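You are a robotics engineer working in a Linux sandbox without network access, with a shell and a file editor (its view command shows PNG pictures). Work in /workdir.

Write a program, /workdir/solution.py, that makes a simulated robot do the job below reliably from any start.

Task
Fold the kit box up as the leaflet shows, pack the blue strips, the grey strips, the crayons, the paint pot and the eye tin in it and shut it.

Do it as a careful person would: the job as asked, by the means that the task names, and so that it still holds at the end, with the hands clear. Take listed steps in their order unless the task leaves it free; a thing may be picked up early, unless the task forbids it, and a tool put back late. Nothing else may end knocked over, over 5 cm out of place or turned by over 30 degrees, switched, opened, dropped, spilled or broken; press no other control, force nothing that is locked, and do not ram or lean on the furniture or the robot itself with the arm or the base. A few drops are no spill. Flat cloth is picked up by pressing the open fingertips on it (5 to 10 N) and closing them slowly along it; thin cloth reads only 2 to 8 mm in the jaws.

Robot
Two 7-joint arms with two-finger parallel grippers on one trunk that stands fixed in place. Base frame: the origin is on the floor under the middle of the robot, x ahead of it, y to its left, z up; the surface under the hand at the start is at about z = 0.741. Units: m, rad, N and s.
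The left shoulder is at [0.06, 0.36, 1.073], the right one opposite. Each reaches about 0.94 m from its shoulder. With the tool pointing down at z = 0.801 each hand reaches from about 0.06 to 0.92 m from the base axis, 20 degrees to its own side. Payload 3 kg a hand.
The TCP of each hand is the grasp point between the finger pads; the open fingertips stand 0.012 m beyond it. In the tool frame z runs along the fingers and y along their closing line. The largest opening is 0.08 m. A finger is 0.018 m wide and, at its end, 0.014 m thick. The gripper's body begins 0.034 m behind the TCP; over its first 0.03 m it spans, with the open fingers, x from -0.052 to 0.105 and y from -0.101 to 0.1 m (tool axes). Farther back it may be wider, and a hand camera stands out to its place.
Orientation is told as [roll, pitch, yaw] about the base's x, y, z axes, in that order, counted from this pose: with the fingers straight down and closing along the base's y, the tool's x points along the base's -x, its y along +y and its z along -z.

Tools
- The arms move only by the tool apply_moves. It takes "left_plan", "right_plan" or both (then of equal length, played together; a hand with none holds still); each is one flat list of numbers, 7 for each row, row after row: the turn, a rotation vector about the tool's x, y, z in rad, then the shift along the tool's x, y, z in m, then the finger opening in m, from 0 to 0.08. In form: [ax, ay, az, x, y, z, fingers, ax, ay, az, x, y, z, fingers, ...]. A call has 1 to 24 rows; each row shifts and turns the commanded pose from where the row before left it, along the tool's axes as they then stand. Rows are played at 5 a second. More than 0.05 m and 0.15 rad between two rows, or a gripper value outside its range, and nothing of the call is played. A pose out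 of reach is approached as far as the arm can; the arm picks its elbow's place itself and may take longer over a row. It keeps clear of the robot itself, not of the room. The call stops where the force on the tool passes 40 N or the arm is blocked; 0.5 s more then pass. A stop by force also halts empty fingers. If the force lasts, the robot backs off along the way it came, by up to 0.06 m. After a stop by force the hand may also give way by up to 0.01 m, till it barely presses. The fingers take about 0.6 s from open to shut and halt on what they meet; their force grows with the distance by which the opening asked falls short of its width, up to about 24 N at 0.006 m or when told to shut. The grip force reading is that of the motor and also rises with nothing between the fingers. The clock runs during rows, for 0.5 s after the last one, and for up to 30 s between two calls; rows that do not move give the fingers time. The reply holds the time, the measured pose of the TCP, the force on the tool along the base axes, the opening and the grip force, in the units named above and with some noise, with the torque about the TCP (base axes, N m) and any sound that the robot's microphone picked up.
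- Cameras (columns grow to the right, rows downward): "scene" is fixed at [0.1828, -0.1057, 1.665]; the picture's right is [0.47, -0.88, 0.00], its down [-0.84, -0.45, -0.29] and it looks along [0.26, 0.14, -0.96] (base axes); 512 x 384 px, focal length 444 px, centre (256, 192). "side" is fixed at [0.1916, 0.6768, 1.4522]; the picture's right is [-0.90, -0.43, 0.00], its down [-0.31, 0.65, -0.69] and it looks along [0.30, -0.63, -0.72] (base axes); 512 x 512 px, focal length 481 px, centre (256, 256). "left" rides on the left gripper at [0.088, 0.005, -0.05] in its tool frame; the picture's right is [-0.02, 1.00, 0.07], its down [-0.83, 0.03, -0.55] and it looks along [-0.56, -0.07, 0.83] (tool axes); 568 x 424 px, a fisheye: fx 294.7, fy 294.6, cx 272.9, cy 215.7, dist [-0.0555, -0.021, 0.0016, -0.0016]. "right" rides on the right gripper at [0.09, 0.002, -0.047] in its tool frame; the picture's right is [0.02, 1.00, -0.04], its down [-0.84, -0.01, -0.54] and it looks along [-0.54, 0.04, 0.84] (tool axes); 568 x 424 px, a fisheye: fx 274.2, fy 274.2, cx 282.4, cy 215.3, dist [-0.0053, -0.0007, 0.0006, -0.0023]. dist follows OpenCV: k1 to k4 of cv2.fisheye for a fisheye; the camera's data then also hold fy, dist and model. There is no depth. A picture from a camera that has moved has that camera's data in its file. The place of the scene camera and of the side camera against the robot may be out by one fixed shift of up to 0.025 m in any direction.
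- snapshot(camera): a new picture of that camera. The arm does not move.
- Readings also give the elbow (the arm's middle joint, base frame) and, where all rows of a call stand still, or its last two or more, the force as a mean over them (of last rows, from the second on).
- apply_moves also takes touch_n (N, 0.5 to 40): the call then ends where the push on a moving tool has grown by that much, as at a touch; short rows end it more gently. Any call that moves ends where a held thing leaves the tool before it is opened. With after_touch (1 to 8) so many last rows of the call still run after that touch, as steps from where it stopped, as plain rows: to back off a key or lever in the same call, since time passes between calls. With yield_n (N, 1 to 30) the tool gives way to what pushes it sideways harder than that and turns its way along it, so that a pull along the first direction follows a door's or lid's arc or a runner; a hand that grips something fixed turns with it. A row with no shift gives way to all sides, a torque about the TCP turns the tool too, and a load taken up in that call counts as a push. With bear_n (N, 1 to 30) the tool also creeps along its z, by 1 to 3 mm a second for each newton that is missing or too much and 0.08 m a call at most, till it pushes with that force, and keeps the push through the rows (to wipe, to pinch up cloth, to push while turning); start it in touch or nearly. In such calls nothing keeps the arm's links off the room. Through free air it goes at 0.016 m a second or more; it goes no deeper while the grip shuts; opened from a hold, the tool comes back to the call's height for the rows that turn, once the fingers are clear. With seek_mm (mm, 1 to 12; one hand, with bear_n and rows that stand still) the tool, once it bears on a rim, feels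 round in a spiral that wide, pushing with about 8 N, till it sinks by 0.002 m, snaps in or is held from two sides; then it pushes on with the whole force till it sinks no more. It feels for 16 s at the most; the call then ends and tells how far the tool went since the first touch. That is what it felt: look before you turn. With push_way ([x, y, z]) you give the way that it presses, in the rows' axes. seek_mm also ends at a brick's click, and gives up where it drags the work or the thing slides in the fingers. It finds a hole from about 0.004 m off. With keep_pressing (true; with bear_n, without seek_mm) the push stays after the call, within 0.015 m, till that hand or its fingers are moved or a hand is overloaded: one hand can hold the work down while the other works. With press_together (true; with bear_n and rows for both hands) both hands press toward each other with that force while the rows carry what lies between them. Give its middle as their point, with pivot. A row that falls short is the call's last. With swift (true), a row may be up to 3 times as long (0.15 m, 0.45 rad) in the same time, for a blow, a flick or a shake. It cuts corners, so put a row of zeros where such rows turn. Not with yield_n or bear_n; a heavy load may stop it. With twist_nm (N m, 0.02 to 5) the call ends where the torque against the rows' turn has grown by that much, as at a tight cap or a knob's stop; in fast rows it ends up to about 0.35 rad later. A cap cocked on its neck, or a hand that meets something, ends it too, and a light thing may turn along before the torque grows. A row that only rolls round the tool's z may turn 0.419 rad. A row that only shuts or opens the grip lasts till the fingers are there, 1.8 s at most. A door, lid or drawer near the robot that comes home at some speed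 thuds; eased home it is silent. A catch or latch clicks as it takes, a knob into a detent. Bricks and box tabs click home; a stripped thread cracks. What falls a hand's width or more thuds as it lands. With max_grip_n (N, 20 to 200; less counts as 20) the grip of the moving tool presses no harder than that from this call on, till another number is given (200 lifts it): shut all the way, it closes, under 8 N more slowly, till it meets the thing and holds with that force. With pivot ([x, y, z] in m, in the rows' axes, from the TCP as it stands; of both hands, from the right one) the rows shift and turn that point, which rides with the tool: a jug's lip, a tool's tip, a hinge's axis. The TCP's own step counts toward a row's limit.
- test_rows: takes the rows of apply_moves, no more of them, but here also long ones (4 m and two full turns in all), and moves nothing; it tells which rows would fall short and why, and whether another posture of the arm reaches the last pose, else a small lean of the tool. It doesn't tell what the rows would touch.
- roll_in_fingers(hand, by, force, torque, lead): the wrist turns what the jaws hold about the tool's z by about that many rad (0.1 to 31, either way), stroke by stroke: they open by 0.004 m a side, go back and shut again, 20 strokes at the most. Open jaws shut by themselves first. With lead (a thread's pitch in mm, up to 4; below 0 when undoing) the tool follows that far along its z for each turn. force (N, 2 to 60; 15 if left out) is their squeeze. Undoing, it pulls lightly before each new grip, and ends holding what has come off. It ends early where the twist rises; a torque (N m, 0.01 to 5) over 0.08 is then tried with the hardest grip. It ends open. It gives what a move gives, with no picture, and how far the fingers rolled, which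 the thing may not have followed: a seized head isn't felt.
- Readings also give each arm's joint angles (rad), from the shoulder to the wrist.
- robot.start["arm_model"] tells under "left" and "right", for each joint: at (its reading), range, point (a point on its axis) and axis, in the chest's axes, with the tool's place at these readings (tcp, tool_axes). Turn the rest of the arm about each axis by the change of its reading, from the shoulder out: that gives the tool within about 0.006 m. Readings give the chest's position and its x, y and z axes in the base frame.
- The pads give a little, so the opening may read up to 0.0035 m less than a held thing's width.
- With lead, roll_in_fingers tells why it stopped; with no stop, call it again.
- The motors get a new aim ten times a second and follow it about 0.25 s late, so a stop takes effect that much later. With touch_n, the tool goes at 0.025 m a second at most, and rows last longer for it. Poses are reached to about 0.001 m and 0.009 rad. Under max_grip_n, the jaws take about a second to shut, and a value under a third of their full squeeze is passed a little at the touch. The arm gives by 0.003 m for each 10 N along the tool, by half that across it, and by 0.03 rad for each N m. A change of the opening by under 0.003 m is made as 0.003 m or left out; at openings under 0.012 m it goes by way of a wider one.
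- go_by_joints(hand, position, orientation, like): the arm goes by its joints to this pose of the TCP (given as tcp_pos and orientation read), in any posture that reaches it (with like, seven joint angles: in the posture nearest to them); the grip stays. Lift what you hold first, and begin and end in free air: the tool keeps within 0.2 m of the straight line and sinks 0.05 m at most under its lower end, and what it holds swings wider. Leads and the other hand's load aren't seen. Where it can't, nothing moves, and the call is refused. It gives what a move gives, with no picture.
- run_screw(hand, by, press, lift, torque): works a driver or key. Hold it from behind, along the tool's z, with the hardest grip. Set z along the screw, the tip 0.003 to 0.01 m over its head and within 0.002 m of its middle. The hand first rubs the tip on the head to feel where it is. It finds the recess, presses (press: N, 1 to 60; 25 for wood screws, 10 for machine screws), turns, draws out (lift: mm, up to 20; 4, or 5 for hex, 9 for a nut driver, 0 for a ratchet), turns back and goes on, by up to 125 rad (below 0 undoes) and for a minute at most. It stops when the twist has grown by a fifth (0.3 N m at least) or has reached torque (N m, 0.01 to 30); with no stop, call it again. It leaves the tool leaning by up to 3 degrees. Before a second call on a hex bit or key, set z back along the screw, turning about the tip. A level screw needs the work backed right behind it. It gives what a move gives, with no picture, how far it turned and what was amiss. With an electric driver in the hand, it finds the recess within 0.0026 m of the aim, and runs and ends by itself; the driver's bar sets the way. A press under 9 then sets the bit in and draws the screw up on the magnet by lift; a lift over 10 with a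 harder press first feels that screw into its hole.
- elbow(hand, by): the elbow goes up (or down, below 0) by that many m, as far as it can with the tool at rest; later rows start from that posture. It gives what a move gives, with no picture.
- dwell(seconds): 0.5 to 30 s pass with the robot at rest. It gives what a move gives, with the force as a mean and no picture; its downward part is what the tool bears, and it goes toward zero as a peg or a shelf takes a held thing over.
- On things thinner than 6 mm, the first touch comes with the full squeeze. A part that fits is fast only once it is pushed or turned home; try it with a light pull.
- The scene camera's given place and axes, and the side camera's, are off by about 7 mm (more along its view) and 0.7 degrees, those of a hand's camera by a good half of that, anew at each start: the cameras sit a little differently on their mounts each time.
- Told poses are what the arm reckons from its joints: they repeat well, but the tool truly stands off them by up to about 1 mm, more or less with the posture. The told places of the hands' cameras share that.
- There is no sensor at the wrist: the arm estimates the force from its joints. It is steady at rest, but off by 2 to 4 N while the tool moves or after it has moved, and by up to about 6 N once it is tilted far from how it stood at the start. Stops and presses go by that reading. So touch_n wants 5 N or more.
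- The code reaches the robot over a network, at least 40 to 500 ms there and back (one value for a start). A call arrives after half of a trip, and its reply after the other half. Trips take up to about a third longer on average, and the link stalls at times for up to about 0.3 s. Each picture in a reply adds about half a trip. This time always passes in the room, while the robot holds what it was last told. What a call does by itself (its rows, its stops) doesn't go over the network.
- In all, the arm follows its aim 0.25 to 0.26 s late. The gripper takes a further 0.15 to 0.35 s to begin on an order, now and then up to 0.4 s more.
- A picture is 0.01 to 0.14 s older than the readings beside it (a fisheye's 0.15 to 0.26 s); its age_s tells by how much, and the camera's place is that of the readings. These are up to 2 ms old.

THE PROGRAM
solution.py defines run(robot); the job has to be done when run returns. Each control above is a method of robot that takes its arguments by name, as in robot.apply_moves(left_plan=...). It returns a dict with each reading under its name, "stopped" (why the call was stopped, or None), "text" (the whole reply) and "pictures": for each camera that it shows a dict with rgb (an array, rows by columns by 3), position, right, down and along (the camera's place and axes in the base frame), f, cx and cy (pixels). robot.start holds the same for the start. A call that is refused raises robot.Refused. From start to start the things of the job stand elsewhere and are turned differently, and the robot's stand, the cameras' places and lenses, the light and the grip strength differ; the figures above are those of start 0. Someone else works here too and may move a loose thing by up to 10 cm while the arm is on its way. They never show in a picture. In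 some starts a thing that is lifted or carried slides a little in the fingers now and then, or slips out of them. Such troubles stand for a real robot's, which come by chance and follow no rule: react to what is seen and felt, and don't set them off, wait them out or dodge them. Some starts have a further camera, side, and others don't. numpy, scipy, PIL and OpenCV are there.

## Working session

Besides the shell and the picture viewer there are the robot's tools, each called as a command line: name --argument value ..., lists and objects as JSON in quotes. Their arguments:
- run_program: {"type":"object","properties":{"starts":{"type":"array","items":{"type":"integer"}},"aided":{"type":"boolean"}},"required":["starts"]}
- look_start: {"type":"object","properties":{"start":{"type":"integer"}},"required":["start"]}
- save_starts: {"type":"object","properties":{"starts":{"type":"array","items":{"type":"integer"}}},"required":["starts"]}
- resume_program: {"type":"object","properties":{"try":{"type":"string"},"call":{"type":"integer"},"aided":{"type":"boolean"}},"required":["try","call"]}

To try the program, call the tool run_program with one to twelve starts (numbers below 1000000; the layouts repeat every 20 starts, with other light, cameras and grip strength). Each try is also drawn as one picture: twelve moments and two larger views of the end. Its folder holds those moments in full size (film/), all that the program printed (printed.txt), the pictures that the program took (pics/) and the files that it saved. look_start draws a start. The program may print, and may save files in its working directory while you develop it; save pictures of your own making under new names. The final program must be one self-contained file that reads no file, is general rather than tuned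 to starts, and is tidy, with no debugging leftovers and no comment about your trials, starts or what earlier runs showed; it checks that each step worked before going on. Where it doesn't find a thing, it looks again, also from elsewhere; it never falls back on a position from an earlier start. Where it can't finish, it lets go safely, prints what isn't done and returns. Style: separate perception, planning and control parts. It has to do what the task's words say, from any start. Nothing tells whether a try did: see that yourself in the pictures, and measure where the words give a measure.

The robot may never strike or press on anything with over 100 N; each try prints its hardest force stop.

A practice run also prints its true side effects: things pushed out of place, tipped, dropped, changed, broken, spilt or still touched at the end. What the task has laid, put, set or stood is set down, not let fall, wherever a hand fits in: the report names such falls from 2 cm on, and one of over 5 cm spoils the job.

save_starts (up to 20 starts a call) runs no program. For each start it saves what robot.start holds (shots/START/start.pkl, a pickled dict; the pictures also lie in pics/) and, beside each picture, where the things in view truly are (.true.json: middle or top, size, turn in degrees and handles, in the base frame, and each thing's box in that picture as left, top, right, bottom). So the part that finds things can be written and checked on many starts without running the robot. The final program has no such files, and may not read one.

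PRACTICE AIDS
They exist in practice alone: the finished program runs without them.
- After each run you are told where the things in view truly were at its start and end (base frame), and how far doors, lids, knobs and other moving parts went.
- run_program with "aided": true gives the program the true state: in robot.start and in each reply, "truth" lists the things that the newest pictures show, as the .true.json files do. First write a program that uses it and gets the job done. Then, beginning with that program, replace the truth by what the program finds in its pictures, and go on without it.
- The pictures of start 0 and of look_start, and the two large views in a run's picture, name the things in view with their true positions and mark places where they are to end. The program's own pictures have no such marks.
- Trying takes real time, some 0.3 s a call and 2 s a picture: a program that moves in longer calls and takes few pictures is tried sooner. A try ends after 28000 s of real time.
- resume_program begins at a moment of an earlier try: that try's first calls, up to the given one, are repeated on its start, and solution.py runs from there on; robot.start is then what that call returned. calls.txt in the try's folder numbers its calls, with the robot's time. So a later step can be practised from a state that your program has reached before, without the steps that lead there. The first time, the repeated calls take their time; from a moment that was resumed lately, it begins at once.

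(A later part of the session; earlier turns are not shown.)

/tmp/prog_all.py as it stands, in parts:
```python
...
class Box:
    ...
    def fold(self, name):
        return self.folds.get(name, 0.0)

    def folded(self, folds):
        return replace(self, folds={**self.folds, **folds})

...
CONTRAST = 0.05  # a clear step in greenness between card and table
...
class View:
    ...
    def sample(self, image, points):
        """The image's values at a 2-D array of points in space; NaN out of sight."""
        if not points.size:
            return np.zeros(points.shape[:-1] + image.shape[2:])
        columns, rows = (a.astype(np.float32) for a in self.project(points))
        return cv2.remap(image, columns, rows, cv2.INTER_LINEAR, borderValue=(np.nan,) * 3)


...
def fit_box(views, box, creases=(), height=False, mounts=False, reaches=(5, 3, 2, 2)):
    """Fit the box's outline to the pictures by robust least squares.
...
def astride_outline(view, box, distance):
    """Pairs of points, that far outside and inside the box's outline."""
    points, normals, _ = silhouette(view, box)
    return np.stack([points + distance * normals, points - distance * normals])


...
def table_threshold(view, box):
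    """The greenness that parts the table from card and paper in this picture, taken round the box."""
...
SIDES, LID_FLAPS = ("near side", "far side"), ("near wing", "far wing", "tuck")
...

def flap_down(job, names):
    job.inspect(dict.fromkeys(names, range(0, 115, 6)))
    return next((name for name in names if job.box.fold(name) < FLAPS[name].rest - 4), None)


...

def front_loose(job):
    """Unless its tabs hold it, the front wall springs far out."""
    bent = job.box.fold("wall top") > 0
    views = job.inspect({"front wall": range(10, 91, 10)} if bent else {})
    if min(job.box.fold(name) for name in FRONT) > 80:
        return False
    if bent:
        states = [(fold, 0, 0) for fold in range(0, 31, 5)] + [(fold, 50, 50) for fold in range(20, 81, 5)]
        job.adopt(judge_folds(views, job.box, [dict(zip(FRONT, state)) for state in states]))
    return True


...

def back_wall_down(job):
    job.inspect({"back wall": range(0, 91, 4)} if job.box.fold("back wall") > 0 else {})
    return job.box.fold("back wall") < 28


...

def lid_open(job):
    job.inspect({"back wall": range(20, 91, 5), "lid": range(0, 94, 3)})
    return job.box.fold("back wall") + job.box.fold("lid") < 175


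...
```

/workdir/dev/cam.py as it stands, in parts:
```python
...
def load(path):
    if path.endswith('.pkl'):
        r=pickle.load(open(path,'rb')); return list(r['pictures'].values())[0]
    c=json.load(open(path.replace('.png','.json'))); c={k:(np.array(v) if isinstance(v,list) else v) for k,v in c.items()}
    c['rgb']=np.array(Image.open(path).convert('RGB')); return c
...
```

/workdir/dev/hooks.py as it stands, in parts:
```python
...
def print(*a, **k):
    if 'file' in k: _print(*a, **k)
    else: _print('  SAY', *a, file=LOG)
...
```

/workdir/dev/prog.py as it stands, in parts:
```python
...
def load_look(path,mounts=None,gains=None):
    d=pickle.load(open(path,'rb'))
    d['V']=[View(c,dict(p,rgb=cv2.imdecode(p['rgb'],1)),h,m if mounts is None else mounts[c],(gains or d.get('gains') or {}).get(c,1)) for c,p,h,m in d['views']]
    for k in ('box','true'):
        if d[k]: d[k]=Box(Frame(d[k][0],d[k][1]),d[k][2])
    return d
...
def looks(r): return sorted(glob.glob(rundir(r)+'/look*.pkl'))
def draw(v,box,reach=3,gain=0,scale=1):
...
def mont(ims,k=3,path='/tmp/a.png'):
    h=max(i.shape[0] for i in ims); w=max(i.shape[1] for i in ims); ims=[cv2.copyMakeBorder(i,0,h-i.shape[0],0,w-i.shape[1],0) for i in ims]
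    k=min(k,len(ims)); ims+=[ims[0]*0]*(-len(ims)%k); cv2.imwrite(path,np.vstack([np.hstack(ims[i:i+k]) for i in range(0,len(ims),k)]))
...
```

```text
truly, at the start (base frame, m): kit box middle [0.461, 0.216, 0.749], turned 13.0 degrees; blue strips middle [0.5, -0.119, 0.765], turned 101.0 degrees; kit box inside top [0.46, 0.218, 0.751], turned 13.0 degrees; grey strips middle [0.549, -0.069, 0.765], turned 111.0 degrees; crayons middle [0.372, -0.12, 0.765], turned 88.0 degrees; paint pot middle [0.43, -0.09, 0.772], turned -47.0 degrees; eye tin middle [0.454, -0.166, 0.766], turned -179.0 degrees; packing board middle [0.468, -0.106, 0.752], turned -74.0 degrees; kit box right side middle [0.563, 0.24, 0.749], turned to 0.0 degrees (shut 90.0, open 0.0); kit box right front ear middle [0.586, 0.14, 0.749], turned to -0.0 degrees (shut 90.0, open 0.0); kit box front wall middle [0.483, 0.119, 0.749], turned to -0.0 degrees (shut 90.0, open 0.0); kit box wall top middle [0.489, 0.092, 0.749], turned to -0.0 degrees (shut 90.0, open 0.0); kit box inner wall middle [0.495, 0.067, 0.749], turned to 0.0 degrees (shut 90.0, open 0.0); box leaflet middle [0.757, 0.283, 0.88], turned -93.0 degrees; kit box right back ear middle [0.541, 0.337, 0.749], turned to 0.0 degrees (shut 90.0, open 0.0); kit box back wall middle [0.438, 0.314, 0.749], turned to -0.0 degrees (shut 90.0, open 0.0)
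truly, at the end (base frame, m): kit box middle [0.454, 0.217, 0.749], turned 2.0 degrees; blue strips middle [0.404, 0.217, 0.76], turned 92.0 degrees; kit box inside top [0.454, 0.219, 0.751], turned 2.0 degrees; grey strips middle [0.46, 0.219, 0.76], turned 92.0 degrees; crayons middle [0.428, 0.195, 0.779], turned -177.0 degrees; paint pot middle [0.5, 0.238, 0.767], turned 24.0 degrees; eye tin middle [0.43, 0.247, 0.78], turned 163.0 degrees; kit box wall top middle [0.456, 0.144, 0.797], turned to 83.0 degrees (shut 90.0, open 0.0); kit box front wall middle [0.456, 0.14, 0.773], turned to 89.4 degrees (shut 90.0, open 0.0); kit box lid flap middle [0.456, 0.152, 0.781], turned to 88.0 degrees (shut 90.0, open 0.0); kit box inner wall middle [0.456, 0.147, 0.774], turned to 96.1 degrees (shut 90.0, open 0.0); kit box back wall middle [0.451, 0.295, 0.773], turned to 87.2 degrees (shut 90.0, open 0.0); kit box right front ear middle [0.509, 0.146, 0.773], turned to 89.6 degrees (shut 90.0, open 0.0); kit box left front ear middle [0.404, 0.142, 0.773], turned to 89.6 degrees (shut 90.0, open 0.0); kit box right back ear middle [0.506, 0.293, 0.773], turned to 89.4 degrees (shut 90.0, open 0.0); kit box left back ear middle [0.396, 0.288, 0.773], turned to 89.4 degrees (shut 90.0, open 0.0)
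truly, parts that move: kit box right side turns from 90 (shut) to 0 (open) degrees: 0 at the start, 0 to 146 on the way, 89.2 at the end; kit box right front ear turns from 90 (shut) to 0 (open) degrees: -0 at the start, -13.1 to 164.9 on the way, 89.6 at the end; kit box front wall turns from 90 (shut) to 0 (open) degrees: -0 at the start, -0 to 90.6 on the way, 89.4 at the end; kit box wall top turns from 90 (shut) to 0 (open) degrees: -0 at the start, -0 to 89.9 on the way, 83 at the end; kit box inner wall turns from 90 (shut) to 0 (open) degrees: 0 at the start, 0 to 132.1 on the way, 96.1 at the end; kit box right back ear turns from 90 (shut) to 0 (open) degrees: 0 at the start, -27.8 to 162.9 on the way, 89.4 at the end; kit box back wall turns from 90 (shut) to 0 (open) degrees: -0 at the start, -2.6 to 90.6 on the way, 87.2 at the end; kit box left side turns from 90 (shut) to 0 (open) degrees: 0 at the start, 0 to 144.4 on the way, 89.2 at the end
crease the lid's flaps: stopped in row 4 (left hand): the force on the tool passed its limit at 40 N (the readings are from after the stop); the commanded pose is now the measured one
The box is folded, packed and shut.

start 219: the program ran to its end; ended at 1365 s after 652 calls; force stops 0; side effects: none; picture: runs/080_start219/film.png
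truly, at the start (base frame, m): kit box middle [0.498, 0.215, 0.749], turned 34.0 degrees; blue strips middle [0.603, -0.098, 0.766], turned 97.0 degrees; kit box inside top [0.497, 0.216, 0.75], turned 34.0 degrees; grey strips middle [0.554, -0.1, 0.766], turned 89.0 degrees; crayons middle [0.432, -0.121, 0.765], turned 83.0 degrees; paint pot middle [0.489, -0.059, 0.775], turned -169.0 degrees; eye tin middle [0.487, -0.17, 0.767], turned -83.0 degrees; packing board middle [0.521, -0.118, 0.752], turned -94.0 degrees; kit box right side middle [0.585, 0.274, 0.749], turned to 0.0 degrees (shut 90.0, open 0.0); kit box right back ear middle [0.529, 0.356, 0.749], turned to 0.0 degrees (shut 90.0, open 0.0); kit box back wall middle [0.442, 0.298, 0.749], turned to -0.0 degrees (shut 90.0, open 0.0); box leaflet middle [0.779, 0.24, 0.88], turned -72.0 degrees; kit box right front ear middle [0.643, 0.189, 0.749], turned to -0.0 degrees (shut 90.0, open 0.0); kit box front wall middle [0.555, 0.132, 0.749], turned to -0.0 degrees (shut 90.0, open 0.0); kit box right lid wing middle [0.466, 0.432, 0.749], turned to 0.0 degrees (shut 90.0, open 0.0); kit box wall top middle [0.57, 0.11, 0.749], turned to -0.0 degrees (shut 90.0, open 0.0)
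truly, at the end (base frame, m): kit box middle [0.455, 0.202, 0.749], turned 2.0 degrees; blue strips middle [0.404, 0.203, 0.76], turned 92.0 degrees; kit box inside top [0.455, 0.204, 0.75], turned 2.0 degrees; grey strips middle [0.457, 0.204, 0.76], turned 91.0 degrees; crayons middle [0.434, 0.182, 0.779], turned -178.0 degrees; paint pot middle [0.499, 0.223, 0.769], turned -98.0 degrees; eye tin middle [0.429, 0.232, 0.78], turned -101.0 degrees; kit box wall top middle [0.457, 0.129, 0.796], turned to 89.0 degrees (shut 90.0, open 0.0); kit box front wall middle [0.457, 0.125, 0.773], turned to 89.4 degrees (shut 90.0, open 0.0); kit box lid flap middle [0.457, 0.137, 0.78], turned to 88.0 degrees (shut 90.0, open 0.0); kit box inner wall middle [0.457, 0.133, 0.773], turned to 90.1 degrees (shut 90.0, open 0.0); kit box back wall middle [0.452, 0.28, 0.773], turned to 87.2 degrees (shut 90.0, open 0.0); kit box right front ear middle [0.509, 0.13, 0.773], turned to 89.6 degrees (shut 90.0, open 0.0); kit box left front ear middle [0.404, 0.127, 0.773], turned to 89.6 degrees (shut 90.0, open 0.0); kit box left back ear middle [0.397, 0.274, 0.773], turned to 89.4 degrees (shut 90.0, open 0.0); kit box right back ear middle [0.508, 0.277, 0.773], turned to 89.4 degrees (shut 90.0, open 0.0)
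truly, parts that move: kit box right side turns from 90 (shut) to 0 (open) degrees: 0 at the start, 0 to 145.3 on the way, 89.2 at the end; kit box right back ear turns from 90 (shut) to 0 (open) degrees: 0 at the start, -25.7 to 163.1 on the way, 89.4 at the end; kit box back wall turns from 90 (shut) to 0 (open) degrees: -0 at the start, -0.8 to 90.6 on the way, 87.2 at the end; kit box right front ear turns from 90 (shut) to 0 (open) degrees: -0 at the start, -11.8 to 162.8 on the way, 89.6 at the end; kit box front wall turns from 90 (shut) to 0 (open) degrees: -0 at the start, -0 to 90.6 on the way, 89.4 at the end; kit box right lid wing turns from 90 (shut) to 0 (open) degrees: 0 at the start, 0 to 160.7 on the way, 92.4 at the end; kit box wall top turns from 90 (shut) to 0 (open) degrees: -0 at the start, -0 to 97.9 on the way, 89 at the end; kit box left side turns from 90 (shut) to 0 (open) degrees: 0 at the start, 0 to 145.2 on the way, 89.2 at the end
fold the ears in: the box has moved
The box is folded, packed and shut.
```

```bash
cd /workdir && cp -r src src_080 && ls runs/080_start216/pics/*.png | xargs -n1 basename | tr '\n' ' ' && ./mk until="fold the ears in" && cat sy
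```

```text
000_left.png 000_right.png 000_scene.png 000_side.png 007_left.png 008_right.png 023_left.png 024_right.png 031_left.png 032_right.png 038_left.png 039_right.png 054_left.png 055_right.png 070_left.png 071_right.png 077_left.png 078_right.png 089_right.png 117_left.png 118_right.png 123_left.png 124_right.png 135_left.png 149_left.png 150_right.png 160_left.png 173_left.png 174_right.png 185_left.png 198_left.png 199_right.png 209_left.png 222_left.png 223_right.png 233_left.png 246_left.png 247_right.png #!/bin/bash
# sy RUNPREFIX : troubles per start
for d in runs/$1*; do o=$(grep -E "SAY|FAILED|REFUSED|STOP the f|Error" $d/log.txt | sed -E 's/\| STOP.*at/STOP/' | cut -c1-130 | uniq -c | sed 's/^ *//'); [ -n "$o" ] && echo "--- ${d#runs/}" && echo "$o"; done
```

run_program --starts '[216]' --aided true

```text
start 216: the program ran to its end; ended at 222 s after 90 calls; force stops 0; side effects: none; picture: runs/081_start216/film.png
truly, at the start (base frame, m): kit box middle [0.501, 0.221, 0.736], turned 27.0 degrees; blue strips middle [0.534, -0.116, 0.751], turned 106.0 degrees; kit box inside top [0.5, 0.222, 0.738], turned 27.0 degrees; grey strips middle [0.484, -0.13, 0.751], turned -84.0 degrees; crayons middle [0.355, -0.136, 0.752], turned 90.0 degrees; paint pot middle [0.418, -0.068, 0.759], turned 173.0 degrees; eye tin middle [0.412, -0.158, 0.752], turned -180.0 degrees; box leaflet middle [0.778, 0.164, 0.867], turned -91.0 degrees; kit box right front ear middle [0.64, 0.176, 0.736], turned to -0.0 degrees (shut 90.0, open 0.0); kit box wall top middle [0.558, 0.107, 0.736], turned to -0.0 degrees (shut 90.0, open 0.0); kit box front wall middle [0.546, 0.131, 0.736], turned to -0.0 degrees (shut 90.0, open 0.0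); kit box inner wall middle [0.569, 0.083, 0.736], turned to 0.0 degrees (shut 90.0, open 0.0); kit box right side middle [0.595, 0.268, 0.736], turned to 0.0 degrees (shut 90.0, open 0.0); packing board middle [0.446, -0.131, 0.738], turned -87.0 degrees; kit box left front ear middle [0.453, 0.082, 0.736], turned to -0.0 degrees (shut 90.0, open 0.0); kit box right back ear middle [0.55, 0.357, 0.736], turned to 0.0 degrees (shut 90.0, open 0.0)
truly, at the end (base frame, m): kit box middle [0.459, 0.199, 0.736], turned 1.0 degrees; blue strips middle [0.534, -0.116, 0.751], turned 106.0 degrees; kit box inside top [0.459, 0.201, 0.738], turned 1.0 degrees; grey strips middle [0.484, -0.13, 0.751], turned -84.0 degrees; crayons middle [0.355, -0.136, 0.752], turned 90.0 degrees; paint pot middle [0.418, -0.068, 0.759], turned 173.0 degrees; eye tin middle [0.412, -0.158, 0.752], turned -180.0 degrees; kit box lid flap middle [0.456, 0.485, 0.736], turned to 0.0 degrees (shut 90.0, open 0.0); kit box lid middle [0.457, 0.394, 0.736], turned to -0.0 degrees (shut 90.0, open 0.0); kit box left side middle [0.376, 0.198, 0.76], turned to 86.6 degrees (shut 90.0, open 0.0); kit box front wall middle [0.46, 0.099, 0.736], turned to 0.0 degrees (shut 90.0, open 0.0); kit box left front ear middle [0.371, 0.096, 0.759], turned to -11.8 degrees (shut 90.0, open 0.0); kit box left lid wing middle [0.362, 0.396, 0.736], turned to 0.0 degrees (shut 90.0, open 0.0); kit box right lid wing middle [0.552, 0.398, 0.736], turned to 0.1 degrees (shut 90.0, open 0.0); kit box wall top middle [0.46, 0.072, 0.736], turned to 0.1 degrees (shut 90.0, open 0.0); kit box inner wall middle [0.46, 0.045, 0.736], turned to -0.0 degrees (shut 90.0, open 0.0)
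truly, parts that move: kit box right front ear turns from 90 (shut) to 0 (open) degrees: -0 at the start, -0 to -0 on the way, 0 at the end; kit box wall top turns from 90 (shut) to 0 (open) degrees: -0 at the start, -0 to 0.1 on the way, 0.1 at the end; kit box front wall turns from 90 (shut) to 0 (open) degrees: -0 at the start, -0 to -0 on the way, 0 at the end; kit box inner wall turns from 90 (shut) to 0 (open) degrees: 0 at the start, 0 to 0 on the way, -0 at the end; kit box right side turns from 90 (shut) to 0 (open) degrees: 0 at the start, 0 to 0.1 on the way, 0.1 at the end; kit box left front ear turns from 90 (shut) to 0 (open) degrees: -0 at the start, -25.3 to -0 on the way, -11.8 at the end; kit box right back ear turns from 90 (shut) to 0 (open) degrees: 0 at the start, 0 to 0 on the way, 0 at the end; kit box back wall turns from 90 (shut) to 0 (open) degrees: -0 at the start, -0 to -0 on the way, 0 at the end
```

```bash
cd /workdir && grep -E "FIT|==" runs/081_start216/log.txt | tail -14 | cut -c1-170; cd dev; python3 - <<'E'
exec(open('prog.py').read())
ims=[]
for f in looks('081_start216'):
    L=load_look(f)
    if 'inspect' in L['who']:
        print(f,L['gains'],[v.mount for v in L['V']],[table_threshold(v,L['true']) for v in L['V']])
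        last=L
for v in last['V']:
    ims.append(draw(v,last['true'].folded({'far side':0})))
for v in last['V']:
    g=np.nan_to_num(v.greenness); ims.append(cv2.cvtColor(np.clip(128+(g-table_threshold(v,last['true']))*1200,0,255).astype(np.uint8),cv2.COLOR_GRAY2BGR))
mont(ims,2)
E
```

```text
  FIT#30 [501.2 219.9 734.9] y26.4 n284 0.55 err[ 0.3  1.1 -0.4] -0.4 
== 1 bring the blank within reach call 30 t=64.3
  FIT#41 [463.3 203.2 734.9] y5.2 n340 0.59 err[ 0.8  0.7 -0.4] -0.2 
  FIT#41 [463.3 203.5 734.9] y5.2 n344 0.60 err[ 0.8  0.5 -0.4] -0.2 
  FIT#52 [456.3 200.2 734.9] y0.3 n383 0.59 err[-0.3 -0.2 -0.4] -0.3 
  FIT#52 [456.2 200.5 734.9] y0.4 n385 0.59 err[-0.2 -0.5 -0.4] -0.4 
== 2 fold the sides up call 52 t=119.5
  FIT#58 [457.7 199.4 734.9] y0.3 n225 0.40 err[-1.6  0.6 -0.4] -0.3 
  FIT#58 [456.1 199.1 734.9] y-0.0 n264 0.47 err[-0.1  0.9 -0.4] 0.0 ns=-3~0.5(0) fs=6~0.6(0)
  FIT#67 [457.1 199.7 734.9] y-0.3 n98 0.44 err[-0.1  0.3 -0.4] 0.3 
  FIT#67 [457.3 199.8 734.9] y-0.3 n105 0.47 err[-0.3  0.2 -0.4] 0.3 
  FIT#90 [456.4 197.9 734.9] y0.5 n242 0.43 err[ 2.6  1.  -0.4] 0.5 
  FIT#90 [455.4 197.9 734.9] y0.2 n303 0.36 err[ 3.6  1.1 -0.4] 0.8 ns=88~0.5(87) fs=113~0.5(0)
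== end 90 221.1 {'nfe': -12, 'ns': 87, 'nbe': -12}
/workdir/runs/081_start216/look058.pkl {'left': np.float32(1.0131028), 'right': 1} [array([ 1.26,  1.35, -5.59, -0.54,  0.53,  0.22, -0.09]), array([ 1.88,  0.27,  6.77, -0.04, -0.21, -0.02, -0.84])] [np.float32(0.03775677), np.float32(-0.020661935)]
/workdir/runs/081_start216/look090.pkl {'left': np.float32(1.0131028), 'right': 1} [array([ 1.26,  1.35, -5.59, -0.54,  0.53,  0.22, -0.09]), array([ 1.88,  0.27,  6.77, -0.04, -0.21, -0.02, -0.84])] [np.float32(0.03661918), np.float32(-0.019907618)]
```

View /tmp/a.png

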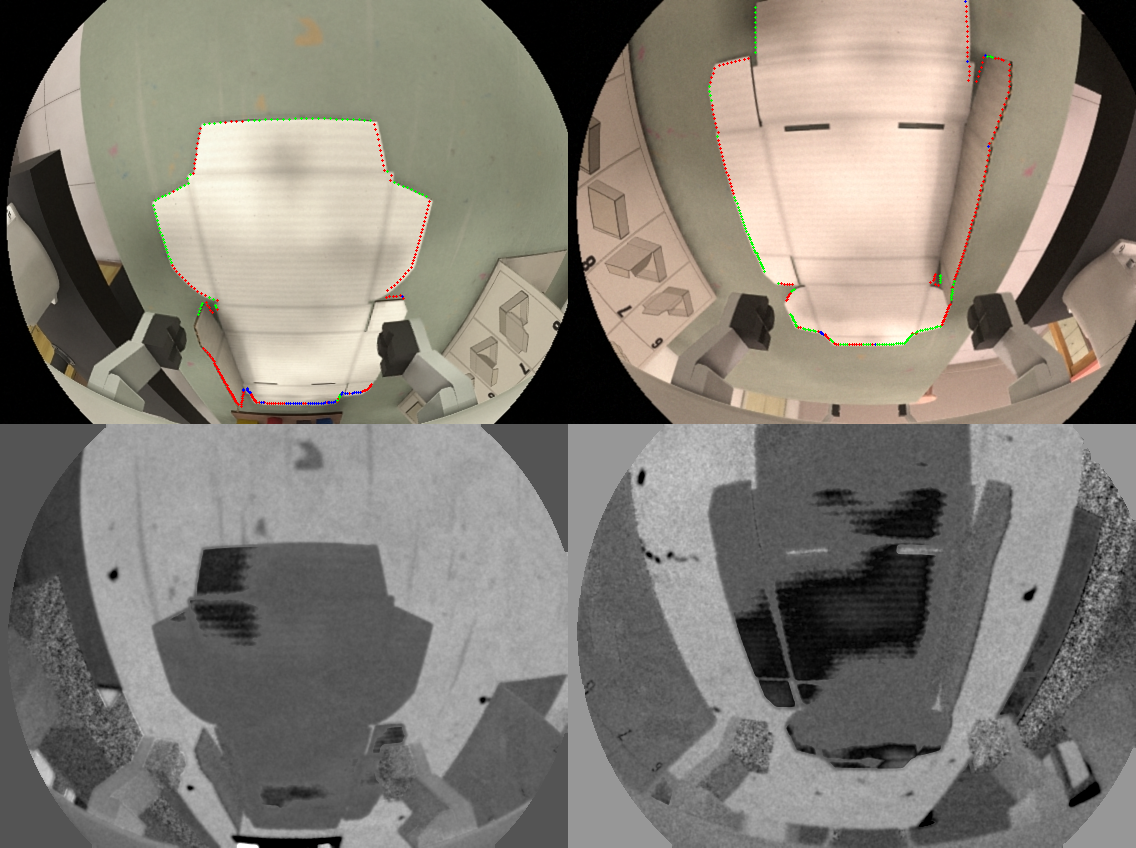

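```bash
cd /workdir/dev && cat > t13.py <<'E'
exec(open('prog.py').read())
from multiprocessing import Pool
import collections
cv2.setNumThreads(1)
def one(f):
    x=pickle.load(open(f,'rb'))
    if not x['who'].startswith('inspect') or not x['true']: return []
    w=x['who'].split('<')[1]; L=load_look(f); box=L['box']; T=L['true']; V=L['V']
    if w=='flap_down': un=dict.fromkeys(LID_FLAPS if box.fold('inner wall')>80 else SIDES,range(0,115,6))
    elif w=='front_loose' and box.fold('wall top')>0: un={'front wall':range(10,91,10)}
    elif w=='back_wall_down' and box.fold('back wall')>0: un={'back wall':range(0,91,4)}
    elif w=='lid_open': un={"back wall": range(20, 91, 5), "lid": range(0, 94, 3)}
    else: return []
    box=fit_box(V,replace(box,frame=T.frame),reaches=(4,)).box
    th=[table_threshold(v,box) for v in V]; out=[]
    for name,angles in un.items():
        E=np.zeros((len(angles),3))
        for i,a in enumerate(angles):
            E[i]-=.01*abs(a-box.fold(name))
            for v,t in zip(V,th):
                S=v.sample(v.greenness,astride_outline(v,box.folded({name:a}),2.5))
                for k,fl in enumerate((9,.7,.45)):
                    o,n=np.where(S<t-fl*CONTRAST,t-fl*CONTRAST,S); st=np.clip((o-n)/CONTRAST,-1,1)
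                    E[i,k]+=np.nansum(st)-2*np.sum((n>t)&(st<.4))
        A=np.array(angles); near=np.abs(A-T.fold(name))<=9
        if near.any() and not near.all(): out.append((w,name,T.fold(name)>25,f[14:],E[near].max(0)-E[np.abs(A-T.fold(name))>14].max(0)))
    return out
F=sorted(glob.glob('/workdir/runs/07[0378]*/look*.pkl')+glob.glob('/workdir/runs/071*/look*.pkl')+glob.glob('/workdir/runs/081*/look*.pkl'))
R=sum(Pool(2).map(one,F,8),[]); pickle.dump(R,open('/tmp/t13.pkl','wb'))
for k in sorted({r[:3] for r in R}):
    a=np.array([r[4] for r in R if r[:3]==k]); print(k,len(a),'min',a.min(0).round(),'p10',np.percentile(a,10,axis=0).round(),'wrong',(a<0).sum(0))
E
time OMP_NUM_THREADS=1 python3 - < t13.py
```

```text
('back_wall_down', 'back wall', True) 44 min [-94. -94. -91.] p10 [-80. -79. -75.] wrong [43 43 43]
('flap_down', 'far side', False) 60 min [-60.  27.  23.] p10 [63. 67. 67.] wrong [1 0 0]
('flap_down', 'far side', True) 28 min [-93. -71. -59.] p10 [-65. -54. -35.] wrong [20 19 18]
('flap_down', 'far wing', False) 58 min [19. 19. 19.] p10 [82. 82. 79.] wrong [0 0 0]
('flap_down', 'far wing', True) 56 min [54. 61. 58.] p10 [68. 72. 70.] wrong [0 0 0]
('flap_down', 'near side', False) 31 min [39. 38. 36.] p10 [65. 74. 71.] wrong [0 0 0]
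('flap_down', 'near side', True) 57 min [-93. -71. -40.] p10 [-50. -39. -16.] wrong [22 16 11]
('flap_down', 'near wing', False) 29 min [42. 46. 45.] p10 [52. 53. 53.] wrong [0 0 0]
('flap_down', 'near wing', True) 85 min [-27. -26. -16.] p10 [28. 40. 42.] wrong [4 3 2]
('flap_down', 'tuck', False) 86 min [142. 144. 143.] p10 [168. 167. 161.] wrong [0 0 0]
('flap_down', 'tuck', True) 28 min [ 2. 11. 11.] p10 [20. 20. 26.] wrong [0 0 0]
('front_loose', 'front wall', True) 58 min [52. 51. 47.] p10 [85. 86. 83.] wrong [0 0 0]
('lid_open', 'back wall', True) 85 min [-74. -79. -82.] p10 [20. 23. 25.] wrong [4 3 3]
('lid_open', 'lid', False) 45 min [  6. -11.  -9.] p10 [8. 8. 7.] wrong [0 1 1]
('lid_open', 'lid', True) 40 min [55. 60. 47.] p10 [96. 91. 82.] wrong [0 0 0]
real	5m17.623s
user	10m21.337s
sys	0m4.692s
```

```bash
cd /workdir && grep -h "STOP the f" runs/07[3-8]*/log.txt | cut -c1-150; echo; grep -h -B2 -A1 "bear_down.*STOP" runs/07[78]*/log.txt | cut -c1-150 | head -30;  python3 - <<'E'
import glob,re,collections,numpy as np
D=collections.defaultdict(list)
for f in glob.glob('/workdir/runs/07[78]*/log.txt'):
    prev=None
    for ln in open(f):
        if ln.startswith('=='): step=ln.split()[1]
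        m=re.match(r'#\d+ bear_down<hold \| (\w)\[(.*?)\] F\[(.*?)\]',ln)
        if m: D[step,m[1],round(float(m[2].split(',')[1])/60)].append((float(m[3].split(',')[2]),float(re.search(r'F\[.*?,.*?,(.*?)\]',prev)[1])))
        prev=ln
for k,v in sorted(D.items()): print(k,len(v),np.percentile(v,[0,10,50,90,100],axis=0).T.tolist())
E
```

```text
#226 push<fold_front | r[48.1,-68.3,51.8] F[1,-2,6] g29.6 | H[1,1,4] | fs=74 | STOP the force on the tool passed its limit at 45 N
#46 drag_blank<bring_box | l[70.0,175.6,3.0] F[-2,0,1] g20.0 | r[-27.2,-73.0,2.9] F[0,0,0] g44.0 | box[-1, -3, 0] y-10 | STOP the force on the tool pa
#255 push<fold_front | r[38.9,-68.4,12.0] F[1,-2,0] g25.0 | H[1,0,1] | box[-1, -2, 0] y-1 | STOP the force on the tool passed its limit at 40 N
#288 push<fold_front | r[39.3,-69.0,13.9] F[1,-1,2] g23.0 | H[1,-1,-1] | STOP the force on the tool passed its limit at 40 N
#321 push<fold_front | r[38.8,-68.9,14.2] F[0,-2,0] g22.6 | H[1,0,2] | STOP the force on the tool passed its limit at 40 N
#694 lower_lid<shut | r[-0.1,-98.1,53.9] F[0,-4,5] g60.0 | BW=82 l=20 | box[-1, -26, 0] y0 | blue[-53,-23,12,90,0] | grey[-3,-24,12,-90,0] | crayons[-
#246 push<fold_front | r[38.8,-70.2,12.4] F[0,-2,3] g23.6 | H[0,2,4] | IW=65 WT=95 | STOP the force on the tool passed its limit at 40 N
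#278 push<fold_front | r[39.6,-69.3,12.9] F[0,1,0] g25.1 | H[0,3,1] | box[0, -3, 0] y-1 | STOP the force on the tool passed its limit at 40 N
#74 ease_off<release | l[62.3,23.9,3.2] F[-1,0,3] g80.0 | STOP the force on the tool passed its limit at 40 N
#106 ease_off<release | r[-56.7,-22.1,3.1] F[-2,1,1] g79.8 | STOP the force on the tool passed its limit at 40 N
#223 push<mid_roll | r[37.8,-69.6,26.5] F[-2,1,1] g22.9 | H[2,0,1] | box[0, -3, 0] y-1 | STOP the force on the tool passed its limit at 48 N
#311 lift_flap<fold_flap | r[-124.3,184.4,18.1] F[1,-1,0] g0.0 | H[0,2,6] | l=-0 nw=7 | box[5, 1, 0] y1 | STOP the force on the tool passed its limit 
#74 press<lift_flap | r[-139.7,-62.3,0.6] F[1,1,0] g0.0 | H[0,0,1] | box[4, 0, -1] y0 | STOP the force on the tool passed its limit at 40 N
#141 ease_off<release | r[-51.2,-22.2,3.3] F[1,-1,0] g79.4 | STOP the force on the tool passed its limit at 40 N
#624 lower_lid<shut | r[2.1,-88.7,45.2] F[0,-1,3] g58.8 | BW=91 l=27 | box[2, -7, -1] y0 | blue[-49,3,12,-90,0] | grey[6,3,12,90,0] | crayons[-22,-16,
#74 press<lift_flap | r[-138.0,-61.3,0.1] F[1,0,0] g0.0 | H[-1,-1,5] | box[5, 2, -1] y0 | STOP the force on the tool passed its limit at 40 N
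#48 drag_blank<bring_box | l[22.1,186.1,2.5] F[0,0,0] g20.1 | r[-33.1,-77.9,3.1] F[0,0,0] g43.9 | box[-13, -7, -1] y-6 | STOP the force on the tool pa
```

```bash
cd /workdir && grep -h -B7 "lift_flap.*STOP the f" runs/07[3-8]*/log.txt | cut -c1-150; echo; grep -A14 -m1 "find_rim" runs/078_start100/log.txt | cut -c1-140; python3 - <<'E'
import pickle
R=pickle.load(open('/tmp/t13.pkl','rb'))
for k in ('far side','back wall'):
  print([pickle.load(open('/workdir/runs/'+r[3],'rb'))['true'][2][k] for r in R if r[1]==k and r[2] and r[4][1]<0][:16])
E
grep -h "FIT.*fs=" runs/078_start10*/log.txt | head -8 | cut -c1-150;  grep -h "FIT.*BW=" runs/078_start10*/log.txt | head -4 | cut -c1-150
```

```text
#304 find_rim<lift_flap | r[-135.7,184.2,40.3] F[1,0,0] g0.0 | H[-4,-1,28]
#305 lower<find_rim | r[-135.6,183.6,7.5] F[1,1,-1] g0.0 | H[-4,0,28]
#306 find_rim<lift_flap | r[-136.0,183.8,0.9] F[0,1,0] g0.0 | H[-4,0,28]
#307 touch<find_rim | r[-129.1,183.4,1.0] F[-1,-2,-1] g0.0 | H[-3,0,28] | touch
#308 shift<find_rim | r[-129.9,184.2,1.5] F[0,0,0] g0.0 | H[-3,0,28]
#309 touch<find_rim | r[-129.7,184.2,-0.1] F[0,-1,3] g0.0 | H[-3,0,28]
#310 press<lift_flap | r[-120.3,184.6,19.8] F[-10,-3,-1] g0.0 | H[3,0,29] | l=-3 nw=26 t=2 | box[5, 1, 2] y1
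#311 lift_flap<fold_flap | r[-124.3,184.4,18.1] F[1,-1,0] g0.0 | H[0,2,6] | l=-0 nw=7 | box[5, 1, 0] y1 | STOP the force on the tool passed its limit 
--
  FIT#67 [435.8 145.8 732. ] y-3.9 n194 0.92 err[ 1.3 -0.8 -0.5] -0.1 
#68 find_rim<lift_flap | r[-149.2,-62.1,40.7] F[1,0,2] g0.0 | H[-5,5,30]
#69 lower<find_rim | r[-148.8,-62.4,8.8] F[0,0,2] g0.0 | H[-4,3,28]
#70 find_rim<lift_flap | r[-148.8,-62.3,1.8] F[1,0,2] g0.0 | H[-5,3,30]
#71 touch<find_rim | r[-143.0,-62.1,1.9] F[0,0,-2] g0.0 | H[-4,3,30] | touch
#72 shift<find_rim | r[-143.1,-62.2,1.9] F[0,0,-2] g0.0 | H[-4,3,30]
#73 touch<find_rim | r[-144.0,-62.5,0.5] F[0,0,0] g0.0 | H[-4,3,30] | touch
#74 press<lift_flap | r[-139.7,-62.3,0.6] F[1,1,0] g0.0 | H[0,0,1] | box[4, 0, -1] y0 | STOP the force on the tool passed its limit at 40 N
--
  FIT#67 [456.1 202.3 741.3] y-0.1 n200 0.90 err[-0.1 -1.3 -0.8] 0.1 
#68 find_rim<lift_flap | r[-149.5,-61.8,40.6] F[0,0,1] g0.0 | H[-5,3,28]
#69 lower<find_rim | r[-148.5,-62.2,8.0] F[0,0,2] g0.0 | H[-4,3,27]
#70 find_rim<lift_flap | r[-148.2,-61.7,1.0] F[0,0,2] g0.0 | H[-4,3,27]
#71 touch<find_rim | r[-140.4,-61.8,1.0] F[0,0,1] g0.0 | H[-3,3,27] | touch
#72 shift<find_rim | r[-140.9,-61.9,1.3] F[0,0,1] g0.0 | H[-3,3,27]
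#73 touch<find_rim | r[-141.5,-62.0,-0.3] F[1,-1,1] g0.0 | H[-3,2,27] | touch
#74 press<lift_flap | r[-138.0,-61.3,0.1] F[1,0,0] g0.0 | H[-1,-1,5] | box[5, 2, -1] y0 | STOP the force on the tool passed its limit at 40 N

#68 find_rim<lift_flap | r[-149.5,-61.8,40.6] F[0,0,1] g0.0 | H[-5,3,28]
#69 lower<find_rim | r[-148.5,-62.2,8.0] F[0,0,2] g0.0 | H[-4,3,27]
#70 find_rim<lift_flap | r[-148.2,-61.7,1.0] F[0,0,2] g0.0 | H[-4,3,27]
#71 touch<find_rim | r[-140.4,-61.8,1.0] F[0,0,1] g0.0 | H[-3,3,27] | touch
#72 shift<find_rim | r[-140.9,-61.9,1.3] F[0,0,1] g0.0 | H[-3,3,27]
#73 touch<find_rim | r[-141.5,-62.0,-0.3] F[1,-1,1] g0.0 | H[-3,2,27] | touch
#74 press<lift_flap | r[-138.0,-61.3,0.1] F[1,0,0] g0.0 | H[-1,-1,5] | box[5, 2, -1] y0 | STOP the force on the tool passed its limit at 40 
  SAY fold the sides up: stopped in row 3 (left hand): the force on the tool passed its limit at 40 N (the readings are from after the stop)
#75 ease_off<back_off | r[-138.4,-61.5,90.5] F[1,0,1] g0.0 | H[-1,-1,5]
#76 ease_off<back_off | l[65.3,24.3,92.6] F[0,-1,0] g80.0
#77 take_places<inspect | l[66.2,249.6,124.5] F[2,-1,2] g80.0 | r[-137.7,-61.8,124.3] F[0,2,0] g79.7
#78 swing<take_places | l[0.1,249.9,124.4] F[0,-1,0] g80.0
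#79 swing<take_places | r[0.0,-49.9,145.6] F[1,0,-1] g79.7
  FIT#82 [460.1 200.3 741.3] y0.3 n296 0.51 err[ 1.   1.7 -0.8] -0.3 
  FIT#82 [460.3 200.3 741.3] y0.3 n300 0.52 err[ 0.8  1.7 -0.8] -0.3 ns=-0~0.5(0) fs=0~0.5(0)
[86.9, 87.0, 86.4, 86.4, 87.0, 86.3, 86.5, 86.7, 87.0, 86.7, 86.6, 86.5, 86.8, 86.8, 87.2, 86.7]
[90.5, 90.5, 90.5, 90.6, 90.3, 90.5, 90.5, 90.5, 90.5, 90.5, 90.5, 90.5, 90.5, 90.5, 90.5, 90.5]
  FIT#58 [455.6 200.  741.3] y-0.0 n285 0.50 err[ 0.4  1.  -0.8] 0.0 ns=-1~0.5(0) fs=1~0.5(0)
  FIT#82 [460.3 200.3 741.3] y0.3 n300 0.52 err[ 0.8  1.7 -0.8] -0.3 ns=-0~0.5(0) fs=0~0.5(0)
  FIT#114 [463.  199.3 741.3] y0.9 n326 0.44 err[ 0.   0.7 -0.8] 0.1 ns=116~0.7(86) fs=2~0.5(0)
  FIT#146 [461.5 200.4 741.3] y1.5 n271 0.48 err[ 0.5  0.6 -0.8] -0.5 ns=85~0.5(86) fs=87~0.4(86)
  FIT#152 [461.5 200.4 741.3] y1.5 n288 0.51 err[ 0.5  0.5 -0.8] -0.5 ns=85~0.5(86) fs=86~0.4(86)
  FIT#152 [461.5 200.4 741.3] y1.5 n286 0.51 err[ 0.5  0.5 -0.8] -0.5 ns=85~0.5(86) fs=86~0.4(86)
  FIT#174 [461.8 201.8 741.3] y1.4 n361 0.57 err[ 0.2  0.2 -0.8] -0.4 ns=85~0.4(86) fs=83~0.4(83)
  FIT#196 [462.3 201.1 741.3] y1.5 n350 0.53 err[ 0.7  0.9 -0.8] -0.5 ns=81~0.6(82) fs=83~0.3(83)
  FIT#446 [456.8 206.2 741.3] y0.1 n181 0.75 err[ 0.2 -1.2 -0.8] -0.1 BW=43~0.6(90)
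  FIT#635 [456.9 206.3 741.3] y0.2 n175 0.74 err[ 0.1 -0.3 -0.8] -0.2 BW=42~1.4(44) l=1~3.2(0)
  FIT#662 [455.9 206.5 741.3] y0.5 n484 0.73 err[ 0.1 -0.5 -0.8] 0.5 BW=89~0.5(87) l=94~0.6(92)
  FIT#662 [455.9 206.5 741.3] y0.5 n481 0.72 err[ 0.1 -0.5 -0.8] 0.5 BW=89~0.5(87) l=94~0.6(92)
```

```bash
cd /workdir && for s in 116 119 100 102; do echo "--- $s"; sed -n '/== 4/,/== 5/p' runs/078_start$s/log.txt | grep -E "raise_front|push|latch|bear_down" | tail -n +5 | cut -c1-135 | sed 's/<fold_front//' | head -20; done; grep -h "WT=" runs/078_start116/log.txt | tail -6 | cut -c1-150
```

```text
--- 116
#250 raise_front | r[6.3,-174.8,42.0] F[3,-5,1] g62.2 | H[-2,6,26] | FW=8 IW=37 WT=18
#251 raise_front | r[22.8,-166.8,67.4] F[1,-2,0] g61.5 | H[-2,5,26] | FW=28 IW=40 WT=21
#252 raise_front | r[40.8,-93.6,73.3] F[3,-2,3] g61.5 | H[-3,5,26] | ffe=89 FW=83 IW=46 WT=23
#255 raise_front | r[49.1,-64.8,58.8] F[4,2,5] g40.5 | H[-2,6,26] | FW=89 IW=60 WT=30
#256 press<bear_down | l[-11.8,110.4,2.3] F[0,4,10] g79.9
#257 push | r[44.9,-65.6,44.6] F[0,2,7] g40.5 | H[-1,2,10] | IW=84 WT=32
#258 push | r[43.7,-66.2,40.8] F[1,1,6] g36.7 | H[-1,1,9] | IW=93
#259 push | r[41.9,-66.7,35.9] F[0,1,4] g32.6 | H[0,1,10] | FW=86 IW=103
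#260 push | r[39.7,-67.4,32.0] F[2,2,4] g29.9 | H[-1,1,12] | IW=111 WT=30
#261 push | r[38.5,-68.8,27.8] F[1,2,5] g26.2 | H[0,0,10] | FW=89 IW=120
#262 push | r[38.1,-70.2,25.1] F[0,3,4] g22.4 | H[0,-1,9] | fs=88 IW=127
#263 push | r[38.2,-66.0,20.9] F[1,0,2] g32.6 | H[0,-1,9] | IW=121 WT=26
#264 push | r[37.8,-66.2,13.7] F[-1,1,7] g32.6 | H[0,-1,9] | IW=124
#266 push | r[38.2,-68.6,13.7] F[0,1,3] g28.2 | IW=125 | box[2, -3, -1] y-1 | STOP the held thing left the tool
#267 push | r[40.3,-69.2,13.9] F[-1,1,3] g28.6 | box[4, -4, -1] y-1
#268 push | r[40.1,-71.1,13.4] F[0,1,3] g23.5 | FW=90 IW=130 WT=28
#269 push | r[40.9,-72.2,13.6] F[-2,0,4] g20.7 | WT=32
#270 push | r[41.0,-73.0,13.4] F[0,-1,4] g17.3 | IW=128 WT=38
#271 press<latch | r[41.6,-73.9,12.7] F[-1,0,3] g8.8 | IW=122 WT=58 | box[4, 0, 0] y-0
#272 press<latch | r[43.7,-71.4,9.7] F[-5,-5,29] g12.2 | ffe=91 IW=108 WT=69
--- 119
#241 raise_front | r[6.5,-174.8,41.5] F[3,-3,0] g62.1 | H[-4,5,26] | FW=8 IW=38 WT=18
#242 raise_front | r[21.9,-167.3,67.4] F[2,-3,0] g61.4 | H[-4,5,26] | FW=30 IW=40 WT=20
#243 raise_front | r[41.0,-94.1,74.0] F[2,0,1] g61.6 | H[-3,4,27] | FW=84 IW=45 WT=22
#246 raise_front | r[48.4,-65.3,58.5] F[3,2,3] g40.1 | H[-3,4,27] | ffe=90 FW=89 IW=60 WT=30
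#247 press<bear_down | l[-10.8,110.5,2.8] F[0,0,10] g80.0
#248 push | r[44.4,-65.2,43.7] F[1,1,4] g40.1 | H[0,0,10] | IW=86
#249 push | r[43.3,-64.8,39.7] F[0,1,4] g37.0 | H[0,0,10] | IW=93
#250 push | r[41.3,-65.7,35.7] F[-2,2,3] g33.3 | H[0,0,10] | FW=85 IW=103
#251 push | r[39.5,-66.9,31.7] F[0,2,3] g29.6 | H[0,0,10] | FW=87 IW=113
#252 push | r[38.7,-68.1,27.4] F[2,2,4] g26.0 | H[-2,0,10] | IW=121 WT=28
#253 push | r[38.3,-70.0,23.8] F[-1,2,2] g22.6 | H[-2,-1,8] | FW=90 IW=127
#254 push | r[38.8,-65.5,21.1] F[2,0,2] g31.9 | H[-1,-3,10] | IW=121 WT=24 | box[-1, -2, 0] y-0
#255 push | r[37.8,-66.1,13.6] F[-1,1,7] g31.9 | H[-1,-2,10] | IW=124
#257 push | r[38.5,-67.6,13.4] F[-1,1,4] g28.9 | BW=-2 IW=129 WT=22 | box[2, -1, 2] y-1
#258 push | r[38.1,-70.3,13.5] F[0,1,2] g24.3 | BW=0 fs=88 WT=29 | box[3, -1, 0] y-3 | STOP the held thing left the tool
#259 push | r[40.4,-69.9,13.6] F[-1,0,3] g24.5 | box[5, -2, 0] y-3
#260 push | r[40.6,-71.5,13.2] F[-1,-1,-1] g16.1 | IW=127 WT=40 | box[4, 0, 0] y-1 | STOP the held thing left the tool
#261 push | r[40.2,-72.4,13.6] F[0,-2,3] g18.1 | WT=37 | box[3, -2, 0] y-1
#262 push | r[40.5,-72.5,13.8] F[0,0,0] g16.9 | WT=40
#263 press<latch | r[40.7,-73.3,12.8] F[0,-2,3] g8.9 | IW=122 WT=57 | box[2, 1, 0] y-0
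--- 100
#263 raise_front | r[6.4,-175.0,42.1] F[2,-2,0] g62.3 | H[-3,6,28] | FW=8 IW=34 WT=22
#264 raise_front | r[22.3,-166.9,67.7] F[2,-3,-1] g61.7 | H[-3,6,27] | FW=29 WT=25
#265 raise_front | r[40.9,-93.4,73.6] F[0,-2,2] g61.9 | H[-2,5,27] | ffe=89 FW=84 IW=37 WT=29
#268 raise_front | r[49.2,-63.8,58.7] F[4,0,4] g39.8 | H[-3,5,28] | ffe=91 FW=90 IW=46 WT=41
#269 press<bear_down | l[-10.9,110.1,2.9] F[0,2,9] g80.0
#270 push | r[44.1,-66.5,44.0] F[4,1,3] g39.6 | H[0,1,9] | FW=87 IW=47 WT=68
#271 push | r[43.7,-66.6,40.3] F[5,1,2] g36.9 | H[-1,1,9] | ffe=89 WT=75
#272 push | r[42.4,-66.8,36.7] F[5,2,3] g33.1 | H[-1,1,8] | IW=49 WT=79 | box[0, -1, -1] y-1
#273 push | r[39.7,-68.2,31.4] F[2,2,2] g29.5 | H[-1,0,7] | fs=89 IW=52 WT=87
#274 push | r[39.3,-69.6,27.9] F[3,3,4] g25.0 | H[-1,-1,9] | IW=53 WT=94
#275 push | r[39.2,-71.0,25.0] F[2,4,3] g22.5 | H[-1,-1,9] | IW=57 WT=97
#276 push | r[38.7,-67.0,20.8] F[0,1,1] g32.8 | H[-1,-1,9] | IW=50
#277 push | r[38.9,-68.0,12.1] F[1,3,3] g32.8 | H[-1,-1,9] | IW=57
#279 push | r[38.9,-70.2,11.2] F[1,1,0] g25.4 | IW=62
#280 push | r[39.0,-71.9,11.6] F[1,2,0] g23.5 | IW=68 WT=93
#281 push | r[39.2,-73.1,11.6] F[1,3,2] g22.5 | FW=89 IW=72 WT=89
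#282 push | r[38.8,-73.7,11.9] F[-1,2,2] g19.2 | IW=86 WT=79
#283 press<latch | r[37.5,-75.4,11.5] F[0,1,3] g9.4 | IW=106 WT=75 | box[-3, -2, -1] y-1
#284 press<latch | r[39.7,-73.5,7.5] F[-4,-4,31] g12.3 | IW=90 WT=89 | SND heard: click, click
--- 102
#251 raise_front | r[6.9,-176.2,42.1] F[4,-6,1] g62.5 | H[-4,6,30] | FW=8 IW=21 WT=31
#252 raise_front | r[21.7,-166.8,67.2] F[1,-2,0] g61.8 | H[-3,5,28] | FW=26 IW=19 WT=43
#253 raise_front | r[41.3,-94.5,73.4] F[1,-1,2] g61.8 | H[-3,5,28] | FW=78 IW=18 WT=54
#256 raise_front | r[48.1,-64.1,58.2] F[3,0,2] g39.8 | H[-3,5,28] | ffe=91 FW=89 WT=68
#257 press<bear_down | l[-11.5,109.7,2.5] F[-1,2,9] g79.9
#258 push | r[46.8,-66.1,45.2] F[2,1,4] g39.8 | H[-1,2,9] | fs=89 FW=87 WT=90
#259 push | r[45.2,-65.6,41.5] F[1,2,4] g37.2 | H[0,3,9] | IW=20 WT=95
#260 push | r[44.5,-66.0,38.9] F[3,1,6] g33.2 | H[0,3,10] | IW=24 WT=97
#261 push | r[42.5,-66.9,34.3] F[3,1,6] g29.7 | H[0,1,9] | IW=34
#262 push | r[40.9,-68.9,30.0] F[2,3,5] g26.0 | H[1,1,10] | FW=88 IW=46 | box[0, -2, -1] y-0
#263 push | r[39.9,-69.8,25.9] F[1,3,3] g23.3 | H[1,0,9] | IW=55
#264 push | r[40.1,-66.1,22.5] F[0,0,2] g32.6 | H[1,0,9] | IW=47
#265 push | r[39.9,-66.9,12.6] F[0,1,3] g32.6 | H[1,0,9] | IW=55
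#267 push | r[40.5,-69.0,12.3] F[0,-1,0] g26.8 | IW=59
#268 push | r[39.7,-71.3,12.6] F[-1,-1,0] g24.6 | IW=62
#269 push | r[40.0,-72.1,13.1] F[-1,-1,2] g22.2 | IW=72 WT=90 | box[-1, -5, 0] y-0
#270 push | r[40.1,-72.4,12.7] F[0,-2,1] g18.5 | FW=90 IW=89 WT=78
#271 press<latch | r[40.1,-72.5,12.8] F[1,-1,2] g9.2 | IW=106 WT=74 | box[-2, 0, -1] y1
#272 press<latch | r[41.9,-70.0,8.1] F[-4,-2,29] g12.5 | IW=88 WT=91 | box[-1, 2, -1] y-0 | SND heard: click, click
#271 press<latch | r[41.6,-73.9,12.7] F[-1,0,3] g8.8 | IW=122 WT=58 | box[4, 0, 0] y-0
#272 press<latch | r[43.7,-71.4,9.7] F[-5,-5,29] g12.2 | ffe=91 IW=108 WT=69
#274 press<latch | r[43.7,-70.0,7.6] F[-6,-5,29] g12.2 | IW=91 WT=89 | box[4, 2, -1] y-1 | SND heard: click, click
#298 let_go_of_tray<bring_box | r[-0.1,-73.0,19.3] F[1,0,1] g39.4 | IW=93 WT=86
#420 wait<raise_back_wall | WT=84
#423 let_go_of_tray<raise_back_wall | r[0.1,-73.0,18.8] F[1,1,2] g39.4 | WT=82
```

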